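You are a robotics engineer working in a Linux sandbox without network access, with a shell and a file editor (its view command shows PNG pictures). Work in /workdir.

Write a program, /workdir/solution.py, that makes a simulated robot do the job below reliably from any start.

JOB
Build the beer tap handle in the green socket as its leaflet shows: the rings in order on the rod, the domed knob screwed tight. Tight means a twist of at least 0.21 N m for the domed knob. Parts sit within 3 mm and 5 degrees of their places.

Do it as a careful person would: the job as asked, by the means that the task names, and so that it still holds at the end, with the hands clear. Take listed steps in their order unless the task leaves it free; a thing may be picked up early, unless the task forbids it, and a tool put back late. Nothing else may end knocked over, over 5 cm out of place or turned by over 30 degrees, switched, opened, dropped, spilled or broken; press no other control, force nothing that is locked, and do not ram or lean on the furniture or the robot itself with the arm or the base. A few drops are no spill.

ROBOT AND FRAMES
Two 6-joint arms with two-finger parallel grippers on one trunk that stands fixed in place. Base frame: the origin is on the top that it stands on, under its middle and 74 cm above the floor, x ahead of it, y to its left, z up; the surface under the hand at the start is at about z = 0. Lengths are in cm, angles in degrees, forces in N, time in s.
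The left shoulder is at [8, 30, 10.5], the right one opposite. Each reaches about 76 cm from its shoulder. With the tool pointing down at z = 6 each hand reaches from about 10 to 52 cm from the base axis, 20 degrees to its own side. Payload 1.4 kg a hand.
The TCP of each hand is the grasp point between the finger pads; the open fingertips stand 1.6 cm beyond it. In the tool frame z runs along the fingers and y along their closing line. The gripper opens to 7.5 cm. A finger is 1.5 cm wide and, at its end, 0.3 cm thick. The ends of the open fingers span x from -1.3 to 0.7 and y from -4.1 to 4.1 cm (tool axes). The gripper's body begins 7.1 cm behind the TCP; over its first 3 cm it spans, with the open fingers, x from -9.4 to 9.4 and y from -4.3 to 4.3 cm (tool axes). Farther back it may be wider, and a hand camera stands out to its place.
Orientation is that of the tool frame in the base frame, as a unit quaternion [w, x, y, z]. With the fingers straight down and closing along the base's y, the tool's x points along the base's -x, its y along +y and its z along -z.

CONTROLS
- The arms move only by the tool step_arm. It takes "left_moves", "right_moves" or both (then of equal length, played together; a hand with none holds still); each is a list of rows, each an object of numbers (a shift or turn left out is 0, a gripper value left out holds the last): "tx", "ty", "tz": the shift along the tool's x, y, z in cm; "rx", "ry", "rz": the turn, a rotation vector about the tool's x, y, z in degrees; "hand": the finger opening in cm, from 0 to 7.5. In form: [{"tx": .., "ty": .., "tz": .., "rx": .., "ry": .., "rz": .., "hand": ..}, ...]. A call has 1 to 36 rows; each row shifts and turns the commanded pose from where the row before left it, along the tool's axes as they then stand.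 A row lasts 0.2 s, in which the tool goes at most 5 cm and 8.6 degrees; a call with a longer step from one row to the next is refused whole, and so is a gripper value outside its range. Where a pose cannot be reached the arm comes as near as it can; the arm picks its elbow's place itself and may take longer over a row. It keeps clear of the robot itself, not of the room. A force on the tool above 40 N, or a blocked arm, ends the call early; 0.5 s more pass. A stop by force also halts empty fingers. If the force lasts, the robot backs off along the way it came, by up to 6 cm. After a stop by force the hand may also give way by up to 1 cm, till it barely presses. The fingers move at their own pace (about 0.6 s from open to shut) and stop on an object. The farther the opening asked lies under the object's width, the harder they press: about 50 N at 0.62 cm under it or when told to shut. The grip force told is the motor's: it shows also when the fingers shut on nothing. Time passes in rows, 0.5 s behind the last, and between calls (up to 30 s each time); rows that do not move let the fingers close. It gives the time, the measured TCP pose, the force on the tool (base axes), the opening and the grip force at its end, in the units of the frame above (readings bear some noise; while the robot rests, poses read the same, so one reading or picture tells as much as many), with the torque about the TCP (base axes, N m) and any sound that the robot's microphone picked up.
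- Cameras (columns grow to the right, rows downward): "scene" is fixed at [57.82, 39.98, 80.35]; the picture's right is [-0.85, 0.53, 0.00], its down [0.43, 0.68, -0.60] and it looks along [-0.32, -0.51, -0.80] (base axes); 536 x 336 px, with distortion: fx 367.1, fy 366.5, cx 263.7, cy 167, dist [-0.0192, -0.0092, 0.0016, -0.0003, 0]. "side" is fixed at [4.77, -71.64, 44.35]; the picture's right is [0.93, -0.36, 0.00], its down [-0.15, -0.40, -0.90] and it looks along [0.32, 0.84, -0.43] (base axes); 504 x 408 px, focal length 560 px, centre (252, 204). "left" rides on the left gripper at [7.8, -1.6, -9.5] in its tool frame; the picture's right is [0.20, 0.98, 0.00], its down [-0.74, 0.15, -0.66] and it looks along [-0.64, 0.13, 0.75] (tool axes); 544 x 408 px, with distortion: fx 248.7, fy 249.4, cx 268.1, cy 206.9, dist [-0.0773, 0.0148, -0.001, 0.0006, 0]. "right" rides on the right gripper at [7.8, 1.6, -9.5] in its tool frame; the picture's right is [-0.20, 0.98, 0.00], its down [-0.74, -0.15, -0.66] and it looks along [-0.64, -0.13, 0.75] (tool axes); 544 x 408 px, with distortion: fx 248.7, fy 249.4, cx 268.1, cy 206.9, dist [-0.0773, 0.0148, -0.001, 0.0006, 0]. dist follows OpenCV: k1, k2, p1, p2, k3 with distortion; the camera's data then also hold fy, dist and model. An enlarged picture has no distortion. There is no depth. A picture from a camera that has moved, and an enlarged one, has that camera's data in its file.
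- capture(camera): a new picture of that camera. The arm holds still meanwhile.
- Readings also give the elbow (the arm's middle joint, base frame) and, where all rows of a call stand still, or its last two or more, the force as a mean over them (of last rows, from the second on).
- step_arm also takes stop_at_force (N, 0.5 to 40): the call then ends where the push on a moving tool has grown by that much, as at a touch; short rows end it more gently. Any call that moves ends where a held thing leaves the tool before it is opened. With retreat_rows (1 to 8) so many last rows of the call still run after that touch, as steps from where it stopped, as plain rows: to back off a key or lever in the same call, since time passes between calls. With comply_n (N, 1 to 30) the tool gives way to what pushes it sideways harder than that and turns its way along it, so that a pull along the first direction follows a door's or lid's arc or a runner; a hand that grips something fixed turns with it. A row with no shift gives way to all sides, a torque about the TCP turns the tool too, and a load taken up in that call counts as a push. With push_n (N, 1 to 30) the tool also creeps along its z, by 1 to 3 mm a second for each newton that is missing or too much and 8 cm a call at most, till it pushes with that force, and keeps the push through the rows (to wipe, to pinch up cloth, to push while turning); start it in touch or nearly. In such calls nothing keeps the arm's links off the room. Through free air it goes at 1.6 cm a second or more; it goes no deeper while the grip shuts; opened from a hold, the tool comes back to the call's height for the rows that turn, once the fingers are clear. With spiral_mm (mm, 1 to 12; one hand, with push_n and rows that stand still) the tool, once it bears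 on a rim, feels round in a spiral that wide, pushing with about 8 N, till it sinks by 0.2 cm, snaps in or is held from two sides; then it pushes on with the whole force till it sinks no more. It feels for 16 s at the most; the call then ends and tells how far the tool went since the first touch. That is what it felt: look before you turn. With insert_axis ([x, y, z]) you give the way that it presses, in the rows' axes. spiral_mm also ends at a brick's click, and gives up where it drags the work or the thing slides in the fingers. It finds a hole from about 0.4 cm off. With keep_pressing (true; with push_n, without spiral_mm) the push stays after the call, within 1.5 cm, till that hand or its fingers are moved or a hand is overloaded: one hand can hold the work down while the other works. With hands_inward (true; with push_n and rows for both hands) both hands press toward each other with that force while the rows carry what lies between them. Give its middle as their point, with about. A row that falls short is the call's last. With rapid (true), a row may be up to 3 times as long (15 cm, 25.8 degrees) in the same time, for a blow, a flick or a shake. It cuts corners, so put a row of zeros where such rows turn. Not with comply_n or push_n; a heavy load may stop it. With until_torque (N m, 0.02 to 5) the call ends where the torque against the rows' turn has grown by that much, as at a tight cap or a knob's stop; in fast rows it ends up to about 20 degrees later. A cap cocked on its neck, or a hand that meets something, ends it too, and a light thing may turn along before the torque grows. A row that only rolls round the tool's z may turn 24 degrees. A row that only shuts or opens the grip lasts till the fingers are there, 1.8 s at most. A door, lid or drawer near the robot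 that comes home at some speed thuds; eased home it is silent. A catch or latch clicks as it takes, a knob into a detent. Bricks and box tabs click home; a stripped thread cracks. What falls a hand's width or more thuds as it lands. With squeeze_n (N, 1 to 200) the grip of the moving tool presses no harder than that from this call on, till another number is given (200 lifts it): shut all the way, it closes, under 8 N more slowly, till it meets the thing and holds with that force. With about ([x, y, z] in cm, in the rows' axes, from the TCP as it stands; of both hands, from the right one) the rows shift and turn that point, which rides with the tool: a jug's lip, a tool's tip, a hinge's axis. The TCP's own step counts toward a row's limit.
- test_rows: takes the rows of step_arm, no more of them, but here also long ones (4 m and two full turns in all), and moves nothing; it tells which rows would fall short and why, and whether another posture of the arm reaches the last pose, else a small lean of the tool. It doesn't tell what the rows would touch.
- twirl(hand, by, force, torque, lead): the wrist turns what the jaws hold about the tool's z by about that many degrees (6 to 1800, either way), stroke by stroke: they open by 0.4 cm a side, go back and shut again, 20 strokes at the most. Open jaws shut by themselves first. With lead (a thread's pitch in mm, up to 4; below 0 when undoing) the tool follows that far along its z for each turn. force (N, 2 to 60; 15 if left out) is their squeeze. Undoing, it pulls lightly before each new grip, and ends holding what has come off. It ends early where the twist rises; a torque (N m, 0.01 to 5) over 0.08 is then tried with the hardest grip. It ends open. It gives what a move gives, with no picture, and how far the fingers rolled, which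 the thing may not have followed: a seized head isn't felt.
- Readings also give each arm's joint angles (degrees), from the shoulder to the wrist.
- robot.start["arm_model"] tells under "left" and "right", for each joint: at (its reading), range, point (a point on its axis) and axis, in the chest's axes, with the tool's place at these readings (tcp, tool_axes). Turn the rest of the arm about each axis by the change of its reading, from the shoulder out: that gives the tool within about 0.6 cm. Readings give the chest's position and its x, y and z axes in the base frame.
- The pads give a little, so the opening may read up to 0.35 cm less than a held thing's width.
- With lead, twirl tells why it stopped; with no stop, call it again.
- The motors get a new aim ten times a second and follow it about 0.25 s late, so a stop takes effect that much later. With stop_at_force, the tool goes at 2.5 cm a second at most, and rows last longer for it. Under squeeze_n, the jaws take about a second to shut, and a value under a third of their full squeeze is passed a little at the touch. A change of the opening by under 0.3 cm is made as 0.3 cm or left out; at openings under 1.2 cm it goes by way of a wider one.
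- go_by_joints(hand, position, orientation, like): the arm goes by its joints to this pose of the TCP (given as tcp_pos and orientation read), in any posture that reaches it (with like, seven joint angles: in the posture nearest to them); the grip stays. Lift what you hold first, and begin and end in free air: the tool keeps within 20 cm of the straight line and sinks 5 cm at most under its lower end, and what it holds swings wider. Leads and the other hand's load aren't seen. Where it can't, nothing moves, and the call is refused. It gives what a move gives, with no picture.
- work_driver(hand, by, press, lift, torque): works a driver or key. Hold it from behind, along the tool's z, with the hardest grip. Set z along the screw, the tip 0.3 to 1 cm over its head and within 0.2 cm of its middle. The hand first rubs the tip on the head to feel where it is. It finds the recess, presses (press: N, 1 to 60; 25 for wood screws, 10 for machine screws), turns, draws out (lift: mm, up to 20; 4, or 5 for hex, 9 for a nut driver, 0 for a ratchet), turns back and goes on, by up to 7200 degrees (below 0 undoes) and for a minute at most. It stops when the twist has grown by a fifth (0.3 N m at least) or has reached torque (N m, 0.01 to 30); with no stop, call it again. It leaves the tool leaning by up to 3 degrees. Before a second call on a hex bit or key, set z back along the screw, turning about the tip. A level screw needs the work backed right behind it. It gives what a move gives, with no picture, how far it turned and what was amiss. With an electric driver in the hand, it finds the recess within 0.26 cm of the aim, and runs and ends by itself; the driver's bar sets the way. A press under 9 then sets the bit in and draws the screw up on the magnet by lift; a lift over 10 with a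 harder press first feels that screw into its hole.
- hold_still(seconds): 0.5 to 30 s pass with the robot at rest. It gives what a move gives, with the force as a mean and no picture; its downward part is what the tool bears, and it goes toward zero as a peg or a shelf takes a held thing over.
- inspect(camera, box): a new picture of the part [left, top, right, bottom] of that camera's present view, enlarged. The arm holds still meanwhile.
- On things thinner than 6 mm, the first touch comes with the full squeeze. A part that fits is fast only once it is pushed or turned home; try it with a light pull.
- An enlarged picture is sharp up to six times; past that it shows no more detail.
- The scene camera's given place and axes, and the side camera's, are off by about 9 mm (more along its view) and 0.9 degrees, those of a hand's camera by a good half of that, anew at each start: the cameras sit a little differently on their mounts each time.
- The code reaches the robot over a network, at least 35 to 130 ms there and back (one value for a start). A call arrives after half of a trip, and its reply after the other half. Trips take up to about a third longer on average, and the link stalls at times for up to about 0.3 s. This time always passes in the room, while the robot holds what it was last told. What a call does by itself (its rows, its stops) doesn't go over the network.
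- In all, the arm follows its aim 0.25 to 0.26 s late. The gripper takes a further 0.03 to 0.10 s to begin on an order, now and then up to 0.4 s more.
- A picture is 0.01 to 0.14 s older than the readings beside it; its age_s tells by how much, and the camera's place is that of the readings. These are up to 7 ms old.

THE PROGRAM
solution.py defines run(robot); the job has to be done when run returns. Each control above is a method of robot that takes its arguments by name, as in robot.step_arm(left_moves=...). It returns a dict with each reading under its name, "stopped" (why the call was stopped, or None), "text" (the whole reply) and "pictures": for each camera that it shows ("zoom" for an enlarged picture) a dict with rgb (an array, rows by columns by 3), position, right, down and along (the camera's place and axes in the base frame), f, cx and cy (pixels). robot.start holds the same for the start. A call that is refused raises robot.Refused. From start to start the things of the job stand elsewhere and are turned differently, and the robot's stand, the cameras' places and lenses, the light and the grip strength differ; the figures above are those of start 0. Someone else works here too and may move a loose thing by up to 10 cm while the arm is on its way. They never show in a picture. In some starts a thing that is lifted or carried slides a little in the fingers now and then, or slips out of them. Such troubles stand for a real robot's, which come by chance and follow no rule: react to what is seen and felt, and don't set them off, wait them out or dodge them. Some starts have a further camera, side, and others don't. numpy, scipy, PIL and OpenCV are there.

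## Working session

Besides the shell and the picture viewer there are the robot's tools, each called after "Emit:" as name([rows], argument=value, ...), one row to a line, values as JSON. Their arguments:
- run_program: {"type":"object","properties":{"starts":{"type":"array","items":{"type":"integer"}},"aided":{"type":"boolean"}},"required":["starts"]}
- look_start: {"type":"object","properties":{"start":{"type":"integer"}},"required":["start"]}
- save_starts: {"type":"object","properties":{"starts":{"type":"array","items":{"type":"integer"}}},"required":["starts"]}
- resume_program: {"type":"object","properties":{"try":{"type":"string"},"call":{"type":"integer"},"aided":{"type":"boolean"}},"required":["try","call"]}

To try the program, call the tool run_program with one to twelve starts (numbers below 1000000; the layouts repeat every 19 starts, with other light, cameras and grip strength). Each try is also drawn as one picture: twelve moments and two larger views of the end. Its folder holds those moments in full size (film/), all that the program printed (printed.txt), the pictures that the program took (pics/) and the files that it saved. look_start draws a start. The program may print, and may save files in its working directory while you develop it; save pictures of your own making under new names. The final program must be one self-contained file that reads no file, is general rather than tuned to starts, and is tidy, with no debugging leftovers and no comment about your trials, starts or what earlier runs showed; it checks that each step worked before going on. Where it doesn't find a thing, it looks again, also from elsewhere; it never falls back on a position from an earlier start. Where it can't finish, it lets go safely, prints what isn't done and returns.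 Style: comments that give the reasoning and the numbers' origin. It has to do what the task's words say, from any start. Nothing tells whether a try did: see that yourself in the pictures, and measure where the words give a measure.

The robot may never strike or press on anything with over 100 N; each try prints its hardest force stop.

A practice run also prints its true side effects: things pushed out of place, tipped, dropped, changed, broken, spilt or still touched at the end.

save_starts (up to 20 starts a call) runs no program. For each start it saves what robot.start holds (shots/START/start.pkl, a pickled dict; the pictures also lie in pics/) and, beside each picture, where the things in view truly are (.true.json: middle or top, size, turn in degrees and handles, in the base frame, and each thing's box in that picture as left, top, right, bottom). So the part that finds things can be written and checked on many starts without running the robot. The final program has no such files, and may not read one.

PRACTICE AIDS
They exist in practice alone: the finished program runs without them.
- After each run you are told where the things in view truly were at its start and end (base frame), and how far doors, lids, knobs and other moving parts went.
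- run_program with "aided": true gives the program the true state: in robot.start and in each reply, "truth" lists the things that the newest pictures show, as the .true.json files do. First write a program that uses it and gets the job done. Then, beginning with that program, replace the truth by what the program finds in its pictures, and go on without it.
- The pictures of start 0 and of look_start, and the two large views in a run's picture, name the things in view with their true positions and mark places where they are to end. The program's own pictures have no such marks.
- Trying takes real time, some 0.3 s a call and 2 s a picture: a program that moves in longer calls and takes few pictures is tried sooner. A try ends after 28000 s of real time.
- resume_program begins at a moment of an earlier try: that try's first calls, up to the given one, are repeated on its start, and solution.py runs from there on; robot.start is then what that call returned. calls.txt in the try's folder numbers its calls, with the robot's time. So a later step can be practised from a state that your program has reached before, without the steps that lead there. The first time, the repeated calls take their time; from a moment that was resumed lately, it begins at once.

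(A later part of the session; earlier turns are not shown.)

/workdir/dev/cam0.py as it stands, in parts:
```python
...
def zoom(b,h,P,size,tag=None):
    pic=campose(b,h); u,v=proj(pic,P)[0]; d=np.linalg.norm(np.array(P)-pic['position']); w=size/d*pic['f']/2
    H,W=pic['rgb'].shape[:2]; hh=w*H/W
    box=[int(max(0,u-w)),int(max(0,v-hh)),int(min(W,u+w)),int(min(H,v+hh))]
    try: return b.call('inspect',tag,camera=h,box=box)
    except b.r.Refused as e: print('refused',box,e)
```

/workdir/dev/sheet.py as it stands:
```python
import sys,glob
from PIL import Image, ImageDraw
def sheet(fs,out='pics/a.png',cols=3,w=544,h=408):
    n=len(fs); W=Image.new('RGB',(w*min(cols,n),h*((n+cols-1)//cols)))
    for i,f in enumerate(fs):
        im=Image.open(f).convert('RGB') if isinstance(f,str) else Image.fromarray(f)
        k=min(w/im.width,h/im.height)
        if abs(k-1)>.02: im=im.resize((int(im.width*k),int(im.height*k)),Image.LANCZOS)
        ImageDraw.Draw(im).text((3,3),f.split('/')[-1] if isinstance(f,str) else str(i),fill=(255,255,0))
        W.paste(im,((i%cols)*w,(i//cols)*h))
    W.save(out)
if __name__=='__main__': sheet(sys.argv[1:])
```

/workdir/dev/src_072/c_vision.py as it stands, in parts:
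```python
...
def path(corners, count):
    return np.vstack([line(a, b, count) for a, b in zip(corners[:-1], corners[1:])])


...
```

Emit:
run_program(starts=[141,143,144,145,146,147,150,151,152,153])

```text
start 141: the program ran to its end; ended at 978 s after 763 calls; force stops 0; side effects: none; picture: runs/072_start141/film.png
truly, at the start (base frame, cm): core rod middle [38.0, -22.0, 8.6], turned -70.0 degrees; brown foot ring middle [30.5, -19.9, 1.1], turned -110.0 degrees; pale ring middle [17.2, -18.9, 0.8], turned 57.0 degrees; red cone ring middle [48.1, 12.4, 1.2], turned 92.0 degrees; black ring middle [28.3, -30.2, 0.8], turned -145.0 degrees; label barrel middle [17.9, 3.9, 1.5], turned -54.0 degrees; oak shoulder ring middle [17.0, -9.3, 0.8], turned 127.0 degrees; domed knob middle [32.2, 7.3, 1.6], turned 6.0 degrees; wide green sleeve middle [36.5, 24.0, 3.8], turned 90.0 degrees; red sleeve middle [29.5, 33.0, 3.8], turned 90.0 degrees; clamp washer middle [32.5, 46.0, 10.7], turned 90.0 degrees; black thumb nut middle [32.5, 46.0, 12.5], turned -90.0 degrees; worn sleeve middle [32.5, 46.0, 6.2], turned 90.0 degrees; leaflet middle [55.9, -15.7, 13.3], turned -93.0 degrees; leaflet middle [56.9, 46.0, 13.3], turned -90.0 degrees; pale slat middle [16.9, -45.5, 2.3], turned 0.0 degrees
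truly, at the end (base frame, cm): core rod middle [32.5, -10.0, 9.2], turned -33.0 degrees; brown foot ring middle [32.5, -10.0, 5.1], turned -100.0 degrees; pale ring middle [32.5, -10.0, 7.0], turned 105.0 degrees; red cone ring middle [32.5, -10.0, 9.0], turned -27.0 degrees; black ring middle [32.5, -10.0, 10.9], turned -96.0 degrees; label barrel middle [32.5, -10.1, 13.2], turned -94.0 degrees; oak shoulder ring middle [32.5, -10.0, 15.5], turned 115.0 degrees; domed knob middle [32.5, -10.0, 17.9], turned -15.0 degrees; black thumb nut middle [32.5, 46.0, 12.5], turned -90.0 degrees; clamp washer middle [32.5, 46.0, 10.7], turned 90.0 degrees; red sleeve middle [29.5, 33.0, 3.8], turned 90.0 degrees; worn sleeve middle [32.5, 46.0, 6.2], turned 90.0 degrees; pale slat middle [16.9, -45.5, 2.3], turned 0.0 degrees; pale slat middle [16.9, -49.8, 2.3], turned 0.0 degrees; wide green sleeve middle [36.5, 24.0, 3.8], turned 90.0 degrees; pale slat middle [16.9, -54.0, 2.3], turned 0.0 degrees
Trouble with the red cone ring: the red cone ring is not seen in the fingers.
The knob is tight: 0.38 N m, where 0.21 are asked.
The tap handle is built.

start 143: the program ran to its end; ended at 718 s after 582 calls; force stops 0; side effects: none; picture: runs/072_start143/film.png
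truly, at the start (base frame, cm): core rod middle [43.0, -17.0, 8.6], turned -70.0 degrees; brown foot ring middle [31.4, -12.8, 1.1], turned 75.0 degrees; pale ring middle [23.0, -25.6, 0.8], turned 41.0 degrees; red cone ring middle [23.8, 5.4, 1.2], turned -137.0 degrees; black ring middle [30.7, -30.7, 0.8], turned -123.0 degrees; label barrel middle [36.4, 5.7, 1.5], turned -54.0 degrees; oak shoulder ring middle [32.1, -23.2, 0.8], turned -88.0 degrees; domed knob middle [24.1, -9.7, 1.6], turned 137.0 degrees; wide green sleeve middle [41.5, 29.0, 3.8], turned 90.0 degrees; red sleeve middle [34.5, 38.0, 3.8], turned 90.0 degrees; black thumb nut middle [37.5, 51.0, 12.5], turned -90.0 degrees; clamp washer middle [37.5, 51.0, 10.7], turned 90.0 degrees; worn sleeve middle [37.5, 51.0, 6.2], turned 90.0 degrees; pale slat middle [21.9, -40.6, 2.3], turned 0.0 degrees; handle peg middle [39.0, -53.3, 3.2], turned -90.0 degrees; pale slat middle [21.9, -44.8, 2.3], turned 0.0 degrees
truly, at the end (base frame, cm): core rod middle [37.5, -5.0, 9.2], turned -33.0 degrees; brown foot ring middle [37.5, -5.0, 5.1], turned 80.0 degrees; pale ring middle [37.5, -5.0, 7.0], turned 90.0 degrees; red cone ring middle [37.5, -5.0, 9.0], turned -165.0 degrees; black ring middle [37.5, -5.0, 10.9], turned -122.0 degrees; label barrel middle [37.5, -5.0, 13.2], turned -66.0 degrees; oak shoulder ring middle [37.5, -5.0, 15.5], turned -69.0 degrees; domed knob middle [37.5, -5.0, 17.9], turned 118.0 degrees; pale slat middle [21.9, -40.6, 2.3], turned 0.0 degrees; red sleeve middle [34.5, 38.0, 3.8], turned 90.0 degrees; pale slat middle [21.9, -44.8, 2.3], turned 0.0 degrees; black thumb nut middle [37.5, 51.0, 12.5], turned -90.0 degrees; clamp washer middle [37.5, 51.0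, 10.7], turned 90.0 degrees; pale slat middle [21.9, -49.0, 2.3], turned 0.0 degrees; worn sleeve middle [37.5, 51.0, 6.2], turned 90.0 degrees; pale slat middle [21.9, -53.2, 2.3], turned 0.0 degrees
The knob is tight: 0.38 N m, where 0.21 are asked.
The tap handle is built.

start 144: the program ran to its end; ended at 721 s after 582 calls; force stops 0; side effects: none; picture: runs/072_start144/film.png
truly, at the start (base frame, cm): core rod middle [38.0, -17.0, 8.6], turned -70.0 degrees; brown foot ring middle [34.4, 5.7, 1.1], turned 85.0 degrees; pale ring middle [40.2, 13.0, 0.8], turned 18.0 degrees; red cone ring middle [28.6, 11.4, 1.2], turned 144.0 degrees; black ring middle [42.3, -29.3, 0.8], turned -78.0 degrees; label barrel middle [18.1, -1.0, 1.5], turned -57.0 degrees; oak shoulder ring middle [41.5, -5.8, 0.8], turned -30.0 degrees; domed knob middle [28.1, 19.3, 1.6], turned 59.0 degrees; wide green sleeve middle [36.5, 29.0, 3.8], turned 90.0 degrees; red sleeve middle [29.5, 38.0, 3.8], turned 90.0 degrees; worn sleeve middle [32.5, 51.0, 6.2], turned 90.0 degrees; handle peg middle [34.0, -53.2, 3.2], turned -90.0 degrees; pale slat middle [16.9, -40.6, 2.4], turned 0.0 degrees; leaflet middle [56.9, 51.0, 13.3], turned -90.0 degrees; pale slat middle [16.9, -44.7, 2.3], turned 0.0 degrees; leaflet middle [56.9, -5.0, 13.3], turned -90.0 degrees
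truly, at the end (base frame, cm): core rod middle [32.5, -5.0, 9.2], turned -33.0 degrees; brown foot ring middle [32.5, -5.0, 5.1], turned 76.0 degrees; pale ring middle [32.5, -5.0, 7.0], turned 4.0 degrees; red cone ring middle [32.5, -5.0, 9.0], turned 122.0 degrees; black ring middle [32.5, -5.0, 10.9], turned -37.0 degrees; label barrel middle [32.5, -5.0, 13.2], turned -87.0 degrees; oak shoulder ring middle [32.5, -5.0, 15.5], turned 28.0 degrees; domed knob middle [32.5, -5.0, 17.9], turned 27.0 degrees; red sleeve middle [29.5, 38.0, 3.8], turned 90.0 degrees; wide green sleeve middle [36.5, 29.0, 3.8], turned 90.0 degrees; pale slat middle [16.9, -40.5, 2.7], turned 0.0 degrees; pale slat middle [16.9, -44.7, 2.3], turned 0.0 degrees; pale slat middle [16.9, -48.9, 2.3], turned 0.0 degrees; handle peg middle [34.0, -53.2, 3.2], turned -90.0 degrees; pale slat middle [16.9, -53.1, 2.3], turned 0.0 degrees; handle peg middle [34.0, -58.7, 3.2], turned -90.0 degrees
The knob is tight: 0.41 N m, where 0.21 are asked.
The tap handle is built.

start 145: the program ran to its end; ended at 715 s after 588 calls; force stops 0; side effects: none; picture: runs/072_start145/film.png
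truly, at the start (base frame, cm): core rod middle [43.0, -22.0, 8.6], turned -70.0 degrees; brown foot ring middle [19.6, -9.1, 1.1], turned 11.0 degrees; pale ring middle [46.7, -13.4, 0.8], turned -100.0 degrees; red cone ring middle [41.2, 10.6, 1.2], turned 143.0 degrees; black ring middle [39.9, 2.8, 0.8], turned -153.0 degrees; label barrel middle [32.6, 2.2, 1.5], turned 73.0 degrees; oak shoulder ring middle [27.4, -32.2, 0.8], turned 83.0 degrees; domed knob middle [24.0, 4.8, 1.6], turned 89.0 degrees; wide green sleeve middle [41.5, 24.0, 3.8], turned 90.0 degrees; red sleeve middle [34.5, 33.0, 3.8], turned 90.0 degrees; black thumb nut middle [37.5, 46.0, 12.5], turned -90.0 degrees; clamp washer middle [37.5, 46.0, 10.7], turned 90.0 degrees; worn sleeve middle [37.5, 46.0, 6.2], turned 90.0 degrees; pale slat middle [21.9, -45.5, 2.3], turned 0.0 degrees; leaflet middle [61.9, 46.0, 13.3], turned -90.0 degrees; pale slat middle [21.9, -49.8, 2.3], turned 0.0 degrees
truly, at the end (base frame, cm): core rod middle [37.5, -10.0, 9.2], turned -33.0 degrees; brown foot ring middle [37.5, -10.0, 5.1], turned -18.0 degrees; pale ring middle [37.5, -10.0, 7.0], turned -87.0 degrees; red cone ring middle [37.5, -10.0, 9.0], turned 123.0 degrees; black ring middle [37.5, -10.0, 10.9], turned -158.0 degrees; label barrel middle [37.5, -10.0, 13.2], turned 54.0 degrees; oak shoulder ring middle [37.5, -10.0, 15.5], turned 135.0 degrees; domed knob middle [37.5, -10.0, 17.9], turned 48.0 degrees; black thumb nut middle [37.5, 46.0, 12.5], turned -90.0 degrees; clamp washer middle [37.5, 46.0, 10.7], turned 90.0 degrees; red sleeve middle [34.5, 33.0, 3.8], turned 90.0 degrees; pale slat middle [21.9, -45.5, 2.3], turned 0.0 degrees; worn sleeve middle [37.5, 46.0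, 6.2], turned 90.0 degrees; pale slat middle [21.9, -49.8, 2.3], turned 0.0 degrees; pale slat middle [21.9, -54.0, 2.3], turned 0.0 degrees; wide green sleeve middle [41.5, 24.0, 3.8], turned 90.0 degrees
The knob is tight: 0.44 N m, where 0.21 are asked.
The tap handle is built.

start 146: the program ran to its end; ended at 773 s after 625 calls; force stops 0; side effects: none; picture: runs/072_start146/film.png
truly, at the start (base frame, cm): core rod middle [43.0, -17.0, 8.6], turned -70.0 degrees; brown foot ring middle [46.0, -9.2, 1.1], turned 33.0 degrees; pale ring middle [25.7, -3.9, 0.8], turned 168.0 degrees; red cone ring middle [37.1, 11.4, 1.2], turned -139.0 degrees; black ring middle [26.0, -18.3, 0.8], turned 151.0 degrees; label barrel middle [18.3, 2.5, 1.5], turned -26.0 degrees; oak shoulder ring middle [35.5, -15.4, 0.8], turned 121.0 degrees; domed knob middle [27.1, 11.5, 1.6], turned 28.0 degrees; wide green sleeve middle [41.5, 29.0, 3.8], turned 90.0 degrees; red sleeve middle [34.5, 38.0, 3.8], turned 90.0 degrees; black thumb nut middle [37.5, 51.0, 12.5], turned -90.0 degrees; clamp washer middle [37.5, 51.0, 10.7], turned 90.0 degrees; worn sleeve middle [37.5, 51.0, 6.2], turned 90.0 degrees; pale slat middle [21.9, -40.6, 2.3], turned 0.0 degrees; handle peg middle [39.0, -53.3, 3.2], turned -90.0 degrees; pale slat middle [21.9, -44.8, 2.3], turned 0.0 degrees
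truly, at the end (base frame, cm): core rod middle [37.5, -5.0, 9.2], turned -33.0 degrees; brown foot ring middle [37.5, -5.0, 5.1], turned 54.0 degrees; pale ring middle [37.5, -5.0, 7.0], turned 153.0 degrees; red cone ring middle [37.5, -5.0, 9.0], turned -158.0 degrees; black ring middle [37.5, -5.0, 10.9], turned 158.0 degrees; label barrel middle [37.5, -5.0, 13.2], turned -62.0 degrees; oak shoulder ring middle [37.5, -5.0, 15.5], turned 135.0 degrees; domed knob middle [37.5, -5.0, 17.9], turned -5.0 degrees; black thumb nut middle [37.5, 51.0, 12.5], turned -90.0 degrees; red sleeve middle [34.5, 38.0, 3.8], turned 90.0 degrees; clamp washer middle [37.5, 51.0, 10.7], turned 90.0 degrees; pale slat middle [21.9, -40.6, 2.3], turned 0.0 degrees; pale slat middle [21.9, -44.8, 2.3], turned 0.0 degrees; worn sleeve middle [37.5, 51.0, 6.2], turned 90.0 degrees; pale slat middle [21.9, -49.0, 2.3], turned 0.0 degrees; wide green sleeve middle [41.5, 29.0, 3.8], turned 90.0 degrees
The knob is tight: 0.34 N m, where 0.21 are asked.
The tap handle is built.

start 147: the program ran to its end; ended at 681 s after 552 calls; force stops 0; side effects: none; picture: runs/072_start147/film.png
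truly, at the start (base frame, cm): core rod middle [38.0, -22.0, 8.6], turned -70.0 degrees; brown foot ring middle [35.3, -2.0, 1.1], turned -99.0 degrees; pale ring middle [29.2, -36.7, 0.8], turned -28.0 degrees; red cone ring middle [22.2, 15.5, 1.2], turned -143.0 degrees; black ring middle [42.5, 1.9, 0.8], turned 17.0 degrees; label barrel middle [41.0, -13.3, 1.5], turned -32.0 degrees; oak shoulder ring middle [30.2, -20.6, 0.8], turned -118.0 degrees; domed knob middle [27.6, 0.2, 1.6], turned -169.0 degrees; wide green sleeve middle [36.5, 24.0, 3.8], turned 90.0 degrees; red sleeve middle [29.5, 33.0, 3.8], turned 90.0 degrees; black thumb nut middle [32.5, 46.0, 12.5], turned -90.0 degrees; clamp washer middle [32.5, 46.0, 10.7], turned 90.0 degrees; worn sleeve middle [32.5, 46.0, 6.2], turned 90.0 degrees; leaflet middle [56.9, 46.0, 13.3], turned -90.0 degrees; leaflet middle [56.9, -10.0, 13.3], turned -90.0 degrees; pale slat middle [16.9, -45.5, 2.3], turned 0.0 degrees
truly, at the end (base frame, cm): core rod middle [32.5, -10.0, 9.2], turned -33.0 degrees; brown foot ring middle [32.5, -10.1, 5.1], turned -103.0 degrees; pale ring middle [32.5, -10.0, 7.0], turned 19.0 degrees; red cone ring middle [32.5, -10.0, 9.0], turned -179.0 degrees; black ring middle [32.5, -10.0, 10.9], turned 53.0 degrees; label barrel middle [32.5, -10.1, 13.2], turned 41.0 degrees; oak shoulder ring middle [32.5, -10.0, 15.5], turned -102.0 degrees; domed knob middle [32.5, -10.0, 17.9], turned 165.0 degrees; black thumb nut middle [32.5, 46.0, 12.5], turned -90.0 degrees; clamp washer middle [32.5, 46.0, 10.7], turned 90.0 degrees; worn sleeve middle [32.5, 46.0, 6.2], turned 90.0 degrees; red sleeve middle [29.5, 33.0, 3.8], turned 90.0 degrees; pale slat middle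 [16.9, -45.5, 2.3], turned 0.0 degrees; wide green sleeve middle [36.5, 24.0, 3.8], turned 90.0 degrees; pale slat middle [16.9, -49.8, 2.3], turned 0.0 degrees; pale slat middle [16.9, -54.0, 2.3], turned 0.0 degrees
The knob is tight: 0.42 N m, where 0.21 are asked.
The tap handle is built.

start 150: the program ran to its end; ended at 759 s after 607 calls; force stops 0; side effects: none; picture: runs/072_start150/film.png
truly, at the start (base frame, cm): core rod middle [28.0, -22.0, 8.6], turned -70.0 degrees; brown foot ring middle [18.6, -27.3, 1.1], turned 32.0 degrees; pale ring middle [18.8, -20.6, 0.8], turned 148.0 degrees; red cone ring middle [15.6, 8.6, 1.2], turned -76.0 degrees; black ring middle [27.9, -32.0, 0.8], turned -74.0 degrees; label barrel middle [17.8, 1.0, 1.5], turned -15.0 degrees; oak shoulder ring middle [11.9, -6.3, 0.8], turned -94.0 degrees; domed knob middle [25.8, 7.9, 1.6], turned 9.0 degrees; wide green sleeve middle [26.5, 24.0, 3.8], turned 90.0 degrees; red sleeve middle [19.5, 33.0, 3.8], turned 90.0 degrees; black thumb nut middle [22.5, 46.0, 12.5], turned -90.0 degrees; clamp washer middle [22.5, 46.0, 10.7], turned 90.0 degrees; worn sleeve middle [22.5, 46.0, 6.2], turned 90.0 degrees; leaflet middle [46.9, 46.0, 13.3], turned -90.0 degrees; leaflet middle [47.4, -13.5, 13.3], turned -90.0 degrees; pale slat middle [6.9, -45.6, 2.3], turned 0.0 degrees
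truly, at the end (base frame, cm): core rod middle [22.5, -10.0, 9.2], turned -93.0 degrees; brown foot ring middle [22.5, -10.0, 5.1], turned -101.0 degrees; pale ring middle [22.5, -10.0, 7.0], turned 109.0 degrees; red cone ring middle [22.5, -10.0, 9.0], turned -103.0 degrees; black ring middle [22.5, -10.0, 10.9], turned -4.0 degrees; label barrel middle [22.5, -10.1, 13.2], turned -36.0 degrees; oak shoulder ring middle [22.5, -10.1, 15.5], turned -113.0 degrees; domed knob middle [22.5, -10.0, 17.9], turned -8.0 degrees; black thumb nut middle [22.5, 46.0, 12.5], turned -90.0 degrees; clamp washer middle [22.5, 46.0, 10.7], turned 90.0 degrees; red sleeve middle [19.5, 33.0, 3.8], turned 90.0 degrees; worn sleeve middle [22.5, 46.0, 6.2], turned 90.0 degrees; wide green sleeve middle [26.5, 24.0, 3.8], turned 90.0 degrees; handle peg middle [24.0, -58.3, 3.2], turned -90.0 degrees; pale slat middle [6.9, -45.6, 2.3], turned 0.0 degrees; leaflet middle [46.9, 46.0, 13.3], turned -90.0 degrees
The knob is tight: 0.37 N m, where 0.21 are asked.
The tap handle is built.

start 151: the program ran to its end; ended at 697 s after 582 calls; force stops 0; side effects: none; picture: runs/072_start151/film.png
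truly, at the start (base frame, cm): core rod middle [38.0, -22.0, 8.6], turned -70.0 degrees; brown foot ring middle [31.8, -0.3, 1.1], turned 149.0 degrees; pale ring middle [29.6, -32.4, 0.8], turned -123.0 degrees; red cone ring middle [21.8, -14.1, 1.2], turned -144.0 degrees; black ring middle [37.9, -35.6, 0.8], turned 172.0 degrees; label barrel middle [31.2, 7.0, 1.5], turned 79.0 degrees; oak shoulder ring middle [30.4, -22.8, 0.8], turned 10.0 degrees; domed knob middle [40.9, -13.6, 1.6], turned 40.0 degrees; wide green sleeve middle [36.5, 24.0, 3.8], turned 90.0 degrees; red sleeve middle [29.5, 33.0, 3.8], turned 90.0 degrees; black thumb nut middle [32.5, 46.0, 12.5], turned -90.0 degrees; clamp washer middle [32.5, 46.0, 10.7], turned 90.0 degrees; worn sleeve middle [32.5, 46.0, 6.2], turned 90.0 degrees; leaflet middle [55.1, -17.5, 13.3], turned -89.0 degrees; leaflet middle [56.9, 46.0, 13.3], turned -90.0 degrees; pale slat middle [16.9, -45.5, 2.3], turned 0.0 degrees
truly, at the end (base frame, cm): core rod middle [32.5, -10.0, 9.2], turned -33.0 degrees; brown foot ring middle [32.5, -10.0, 5.1], turned 118.0 degrees; pale ring middle [32.5, -10.0, 7.0], turned -90.0 degrees; red cone ring middle [32.5, -10.0, 9.0], turned -180.0 degrees; black ring middle [32.5, -10.0, 10.9], turned -144.0 degrees; label barrel middle [32.5, -10.0, 13.2], turned 57.0 degrees; oak shoulder ring middle [32.4, -10.0, 15.5], turned 26.0 degrees; domed knob middle [32.5, -10.0, 17.9], turned 36.0 degrees; black thumb nut middle [32.5, 46.0, 12.5], turned -90.0 degrees; clamp washer middle [32.5, 46.0, 10.7], turned 90.0 degrees; red sleeve middle [29.5, 33.0, 3.8], turned 90.0 degrees; worn sleeve middle [32.5, 46.0, 6.2], turned 90.0 degrees; pale slat middle [16.9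, -45.5, 2.3], turned 0.0 degrees; wide green sleeve middle [36.5, 24.0, 3.8], turned 90.0 degrees; pale slat middle [16.9, -49.8, 2.3], turned 0.0 degrees; pale slat middle [16.9, -54.0, 2.3], turned 0.0 degrees
The knob is tight: 0.36 N m, where 0.21 are asked.
The tap handle is built.

start 152: the program ran to its end; ended at 824 s after 672 calls; force stops 0; side effects: none; picture: runs/072_start152/film.png
truly, at the start (base frame, cm): core rod middle [43.0, -17.0, 8.6], turned -70.0 degrees; brown foot ring middle [47.5, 15.1, 1.1], turned -168.0 degrees; pale ring middle [30.0, -23.8, 0.8], turned 115.0 degrees; red cone ring middle [34.4, -16.8, 1.2], turned 39.0 degrees; black ring middle [37.5, 13.4, 0.8], turned 108.0 degrees; label barrel middle [45.2, 6.8, 1.5], turned 135.0 degrees; oak shoulder ring middle [33.5, 5.3, 0.8], turned -136.0 degrees; domed knob middle [46.0, 20.6, 1.6], turned -18.0 degrees; wide green sleeve middle [41.5, 29.0, 3.8], turned 90.0 degrees; red sleeve middle [34.5, 38.0, 3.8], turned 90.0 degrees; black thumb nut middle [37.5, 51.0, 12.5], turned -90.0 degrees; clamp washer middle [37.5, 51.0, 10.7], turned 90.0 degrees; worn sleeve middle [37.5, 51.0, 6.2], turned 90.0 degrees; pale slat middle [21.9, -40.6, 2.3], turned 0.0 degrees; handle peg middle [39.0, -53.3, 3.2], turned -90.0 degrees; pale slat middle [21.9, -44.8, 2.3], turned 0.0 degrees
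truly, at the end (base frame, cm): core rod middle [37.5, -5.0, 9.2], turned -33.0 degrees; brown foot ring middle [37.5, -5.0, 5.1], turned 176.0 degrees; pale ring middle [37.5, -5.0, 7.0], turned 135.0 degrees; red cone ring middle [37.5, -5.0, 9.0], turned 71.0 degrees; black ring middle [37.5, -5.0, 10.9], turned 86.0 degrees; label barrel middle [37.5, -5.0, 13.2], turned 150.0 degrees; oak shoulder ring middle [37.5, -5.0, 15.5], turned -162.0 degrees; domed knob middle [37.5, -5.0, 17.9], turned -52.0 degrees; red sleeve middle [34.5, 38.0, 3.8], turned 90.0 degrees; black thumb nut middle [37.5, 51.0, 12.5], turned -90.0 degrees; pale slat middle [21.9, -40.6, 2.3], turned 0.0 degrees; clamp washer middle [37.5, 51.0, 10.7], turned 90.0 degrees; pale slat middle [21.9, -44.8, 2.3], turned 0.0 degrees; worn sleeve middle [37.5, 51.0, 6.2], turned 90.0 degrees; pale slat middle [21.9, -49.0, 2.3], turned 0.0 degrees; wide green sleeve middle [41.5, 29.0, 3.8], turned 90.0 degrees
The knob is tight: 0.35 N m, where 0.21 are asked.
The tap handle is built.

start 153: the program ran to its end; ended at 698 s after 587 calls; force stops 0; side effects: none; picture: runs/072_start153/film.png
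truly, at the start (base frame, cm): core rod middle [42.9, -26.6, 8.6], turned -74.0 degrees; brown foot ring middle [37.0, -30.6, 1.1], turned -145.0 degrees; pale ring middle [28.6, -11.9, 0.8], turned -118.0 degrees; red cone ring middle [45.9, -11.4, 1.2], turned 82.0 degrees; black ring middle [27.8, -22.2, 0.8], turned 97.0 degrees; label barrel middle [40.5, 2.3, 1.5], turned 58.0 degrees; oak shoulder ring middle [27.1, -36.6, 0.8], turned -72.0 degrees; domed knob middle [36.7, 10.0, 1.6], turned -129.0 degrees; red sleeve middle [34.5, 28.0, 3.8], turned 90.0 degrees; black thumb nut middle [37.5, 41.0, 12.5], turned -90.0 degrees; clamp washer middle [37.5, 41.0, 10.7], turned 90.0 degrees; worn sleeve middle [37.5, 41.0, 6.2], turned 90.0 degrees; wide green sleeve middle [41.5, 19.0, 3.8], turned 90.0 degrees; leaflet middle [61.9, 41.0, 13.3], turned -90.0 degrees; leaflet middle [62.4, -16.5, 13.3], turned -92.0 degrees; pale slat middle [21.9, -50.6, 2.3], turned 0.0 degrees
truly, at the end (base frame, cm): core rod middle [37.5, -15.0, 9.2], turned -33.0 degrees; brown foot ring middle [37.5, -15.0, 5.1], turned -140.0 degrees; pale ring middle [37.5, -15.0, 7.0], turned -86.0 degrees; red cone ring middle [37.5, -15.0, 9.0], turned 110.0 degrees; black ring middle [37.5, -15.0, 10.9], turned 101.0 degrees; label barrel middle [37.5, -15.0, 13.2], turned 42.0 degrees; oak shoulder ring middle [37.5, -15.0, 15.5], turned -8.0 degrees; domed knob middle [37.5, -15.0, 17.9], turned -164.0 degrees; red sleeve middle [34.5, 28.0, 3.8], turned 90.0 degrees; pale slat middle [21.9, -50.6, 2.3], turned 0.0 degrees; pale slat middle [21.9, -54.8, 2.3], turned 0.0 degrees; pale slat middle [21.9, -59.0, 2.3], turned 0.0 degrees; wide green sleeve middle [41.5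, 19.0, 3.8], turned 90.0 degrees; pale slat middle [21.9, -63.2, 2.3], turned 0.0 degrees; handle peg middle [39.0, -63.3, 3.2], turned -90.0 degrees; red slat middle [21.9, -67.4, 2.3], turned 0.0 degrees
Trouble with the black ring: the black ring is not seen in the fingers.
The knob is tight: 0.38 N m, where 0.21 are asked.
The tap handle is built.
```

```bash
cd /workdir && ls runs/072_start141/film | tr '\n' ' '; for s in 141 153; do echo; echo $s; ls runs/072_start$s/pics | grep png | tail -62 | tr '\n' ' '; done; python3 dev/sheet.py $(for s in 141 143 144 145 146 147 150 151 152 153; do ls runs/072_start$s/pics/*zoom.png | tail -1; done) && python3 -c "
import sys,glob; sys.path.insert(0,'dev')
from sheet import sheet
sheet([sorted(glob.glob(f'runs/072_start{s}/pics/*zoom.png'))[-1] for s in (141,143,144,145,146,147,150,151,152,153)],cols=5,w=340,h=255)"
```

```text
00_0s.png 01_35s.png 02_73s.png 03_116s.png 04_163s.png 05_224s.png 06_319s.png 07_441s.png 08_606s.png 09_709s.png 10_841s.png 11_978s.png 
141
195_zoom.png 223_zoom.png 227_zoom.png 233_zoom.png 236_zoom.png 265_zoom.png 271_zoom.png 281_zoom.png 284_zoom.png 300_zoom.png 309_zoom.png 314_zoom.png 328_zoom.png 335_zoom.png 344_zoom.png 359_right.png 360_zoom.png 361_zoom.png 362_zoom.png 363_zoom.png 364_zoom.png 370_zoom.png 381_zoom.png 395_right.png 396_zoom.png 397_zoom.png 398_zoom.png 399_zoom.png 402_right.png 403_zoom.png 404_zoom.png 405_zoom.png 406_zoom.png 414_zoom.png 425_zoom.png 439_right.png 440_zoom.png 441_zoom.png 442_zoom.png 443_zoom.png 444_zoom.png 448_zoom.png 458_zoom.png 461_zoom.png 481_zoom.png 486_zoom.png 491_zoom.png 494_zoom.png 519_zoom.png 523_zoom.png 531_zoom.png 535_zoom.png 554_zoom.png 558_zoom.png 568_zoom.png 571_zoom.png 591_zoom.png 596_zoom.png 605_zoom.png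 608_zoom.png 624_zoom.png 817_zoom.png 
153
075_zoom.png 076_zoom.png 077_zoom.png 078_zoom.png 079_zoom.png 080_zoom.png 081_zoom.png 083_zoom.png 086_zoom.png 089_zoom.png 094_zoom.png 097_zoom.png 101_zoom.png 104_zoom.png 108_zoom.png 113_zoom.png 119_zoom.png 126_zoom.png 130_zoom.png 153_zoom.png 158_zoom.png 168_zoom.png 171_zoom.png 195_zoom.png 199_zoom.png 209_zoom.png 213_zoom.png 236_zoom.png 240_zoom.png 249_zoom.png 252_zoom.png 279_zoom.png 283_zoom.png 291_zoom.png 299_zoom.png 303_zoom.png 306_right.png 307_zoom.png 308_zoom.png 309_zoom.png 310_zoom.png 311_zoom.png 312_zoom.png 313_zoom.png 314_zoom.png 315_zoom.png 319_zoom.png 329_zoom.png 332_zoom.png 359_zoom.png 363_zoom.png 370_zoom.png 373_zoom.png 393_zoom.png 397_zoom.png 408_zoom.png 411_zoom.png 430_zoom.png 434_zoom.png 443_zoom.png 447_zoom.png 637_zoom.png 
```

View /workdir/pics/a.png

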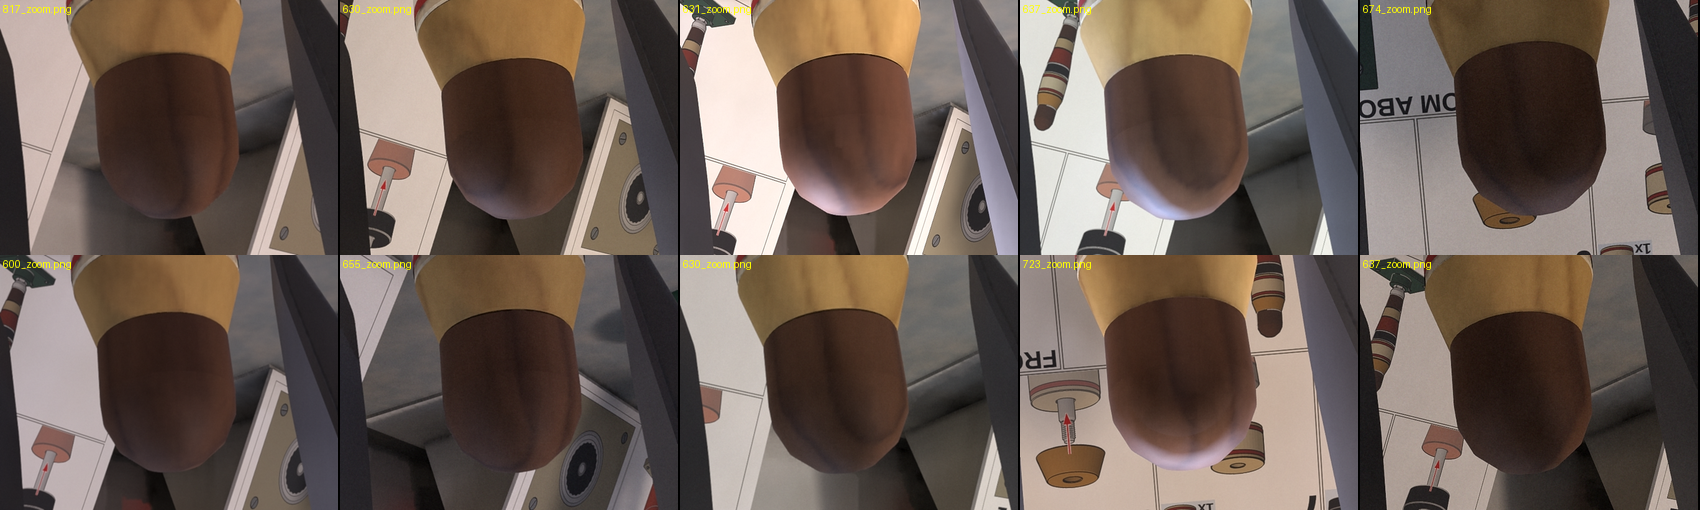

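View /workdir/runs/072_start141/film.png

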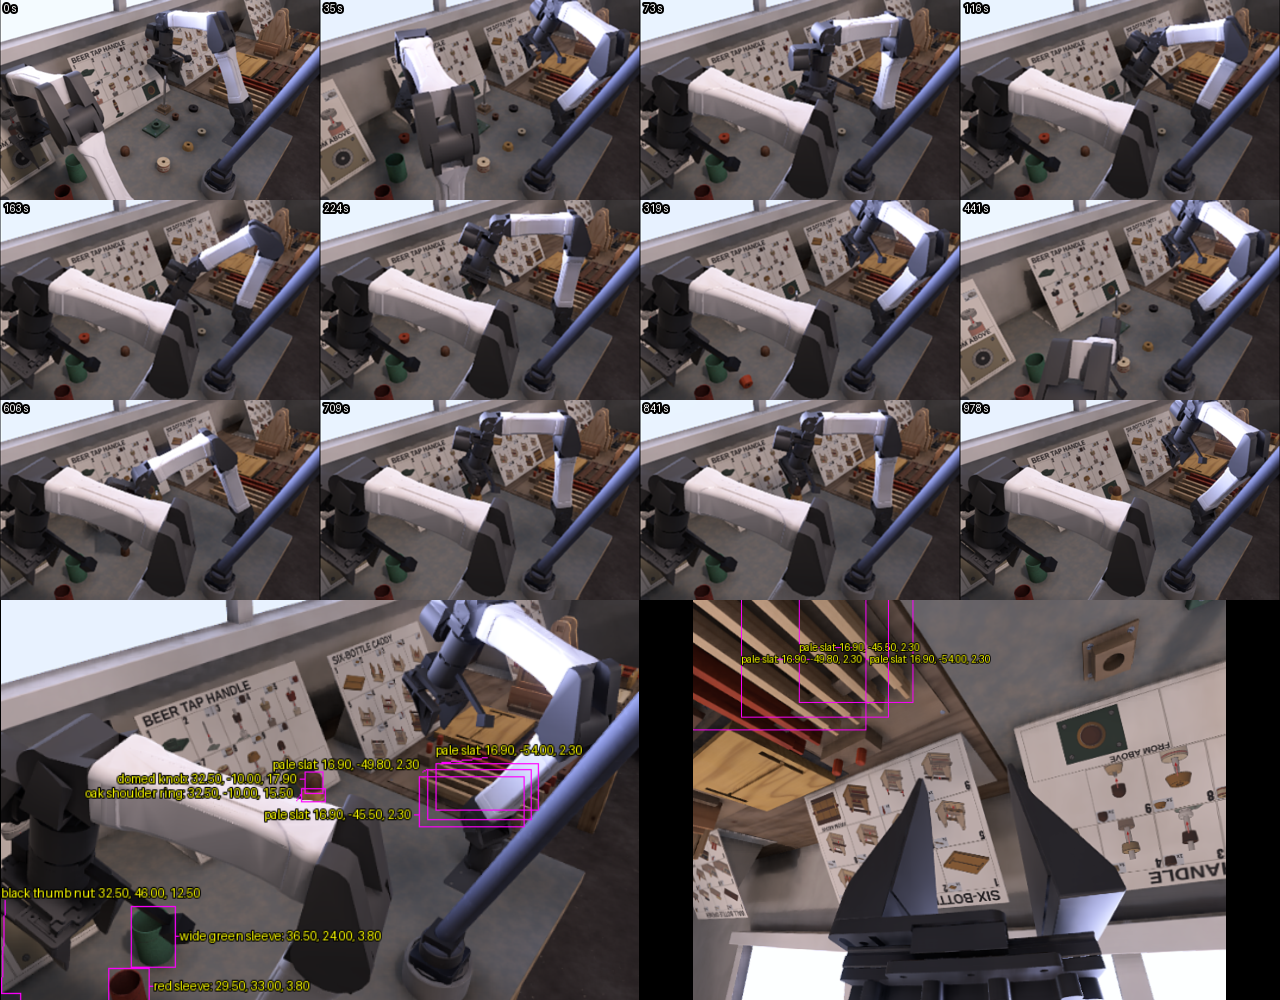

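```bash
cd /workdir && python3 -c "
import sys,glob; sys.path.insert(0,'dev')
from sheet import sheet
f=lambda s,l:[f'runs/072_start{s}/pics/{i}_zoom.png' for i in l]
sheet(f(141,[271,281,284,300,309,314,328,335,344,370,414,448,458,461,481])+f(153,[283,291,299,319,329,332,359,370,373,393]),cols=5,w=340,h=255)"
```

```text
(no output)
```

View /workdir/pics/a.png

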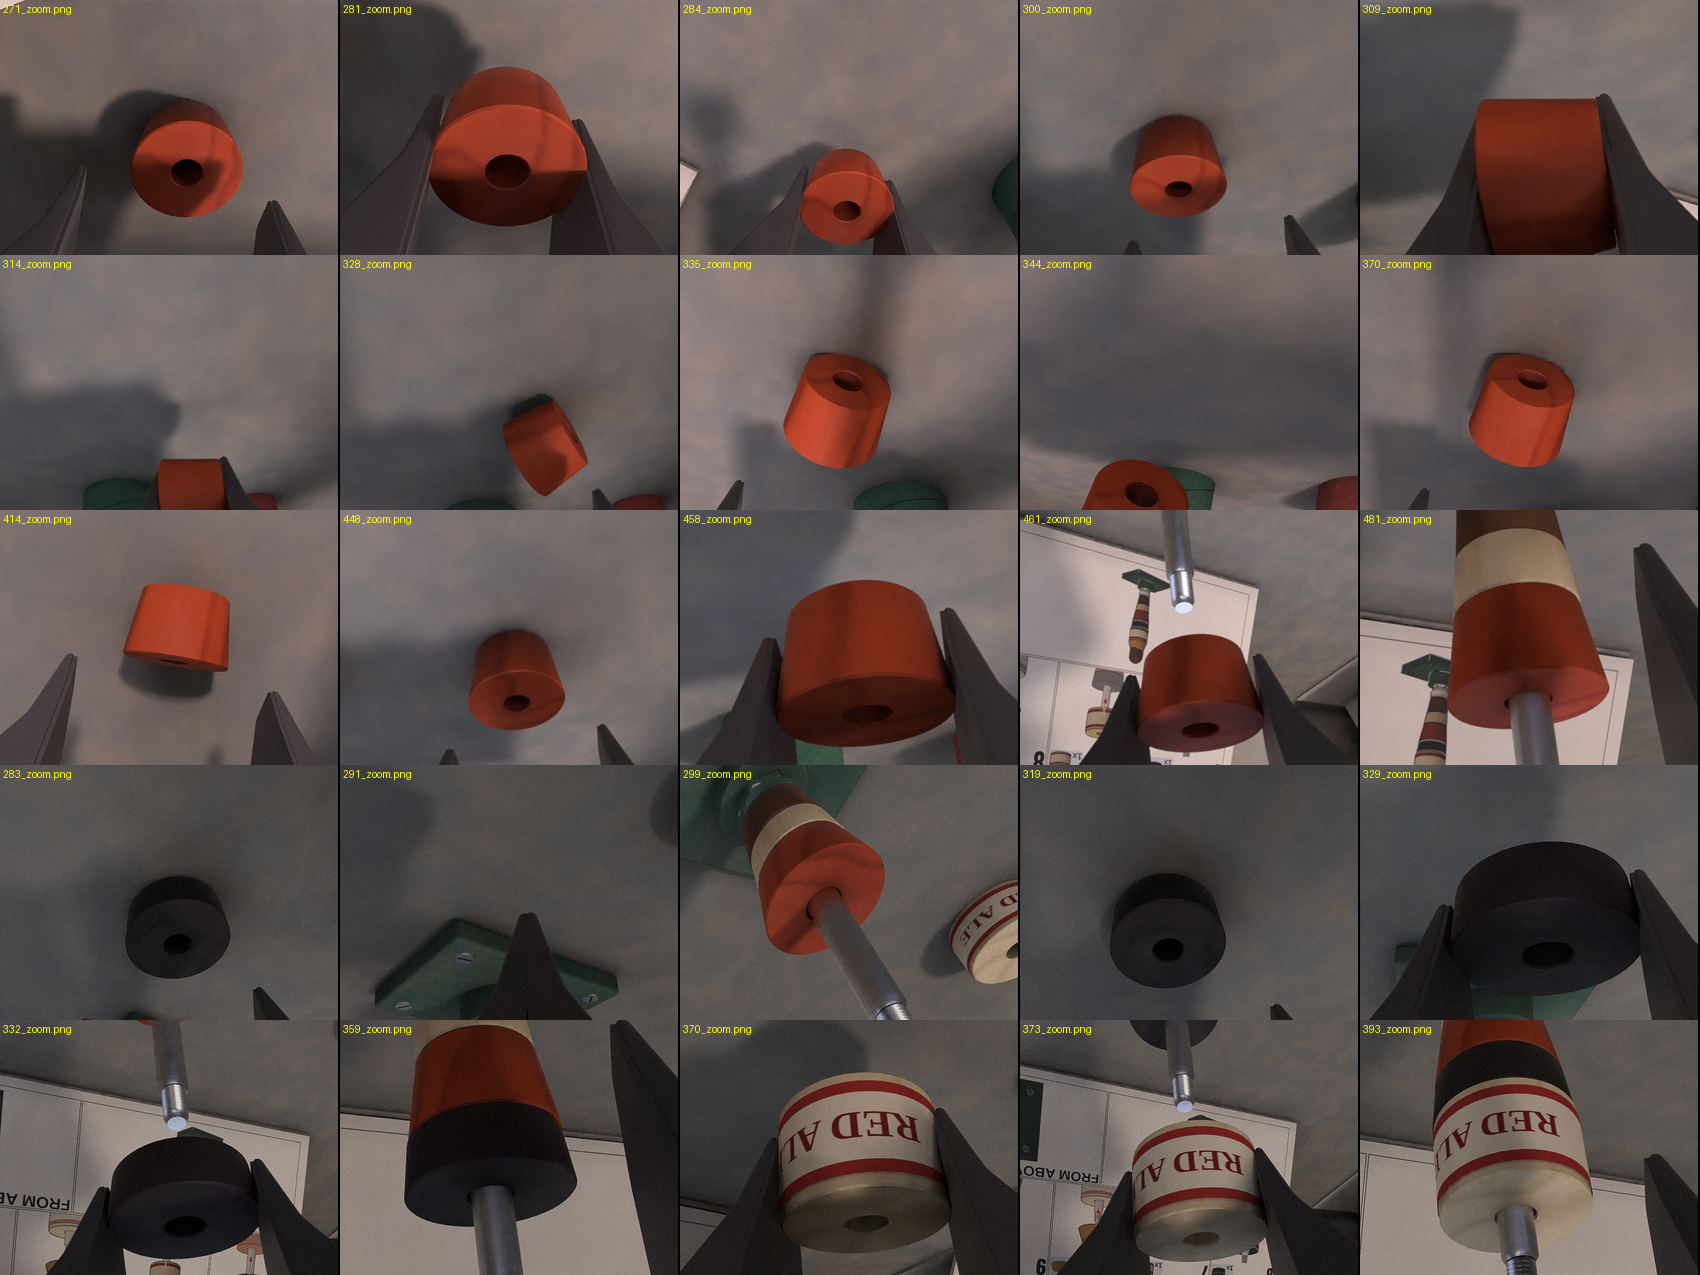

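```bash
cd /workdir && md5sum solution.py runs/072_start153/solution.py && grep -niE "trial|start [0-9]|earlier run|debug|TODO" solution.py; sed -n 1,14p solution.py
```

```text
ab807d048f74f96f345d8ddcec38f675  solution.py
ab807d048f74f96f345d8ddcec38f675  runs/072_start153/solution.py
"""Builds the beer tap handle: the rod into the socket, six rings onto the rod, the knob screwed tight.

The arms' readings are some degrees off, while a ring has under a millimetre of play on the rod. So each arm is first
calibrated with its hand camera on the socket, which is screwed down. Things are found by fitting their outlines to
the edges in enlarged pictures. Every part is measured again in the fingers, lowered by feel, and looked at in its
place before the next one is fetched. A part that slips out is sought again, and stood up if it has fallen over.

A fit is judged by its share: the part of the outline that lies on edges. A thing in plain view has 0.7 to 0.95, and
mere clutter seldom over 0.4; the limits lie between, and lower where the place is known beforehand.

Lengths are in cm, forces in N; angles are in radians unless a name or comment says degrees.
"""
import functools
import itertools
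```

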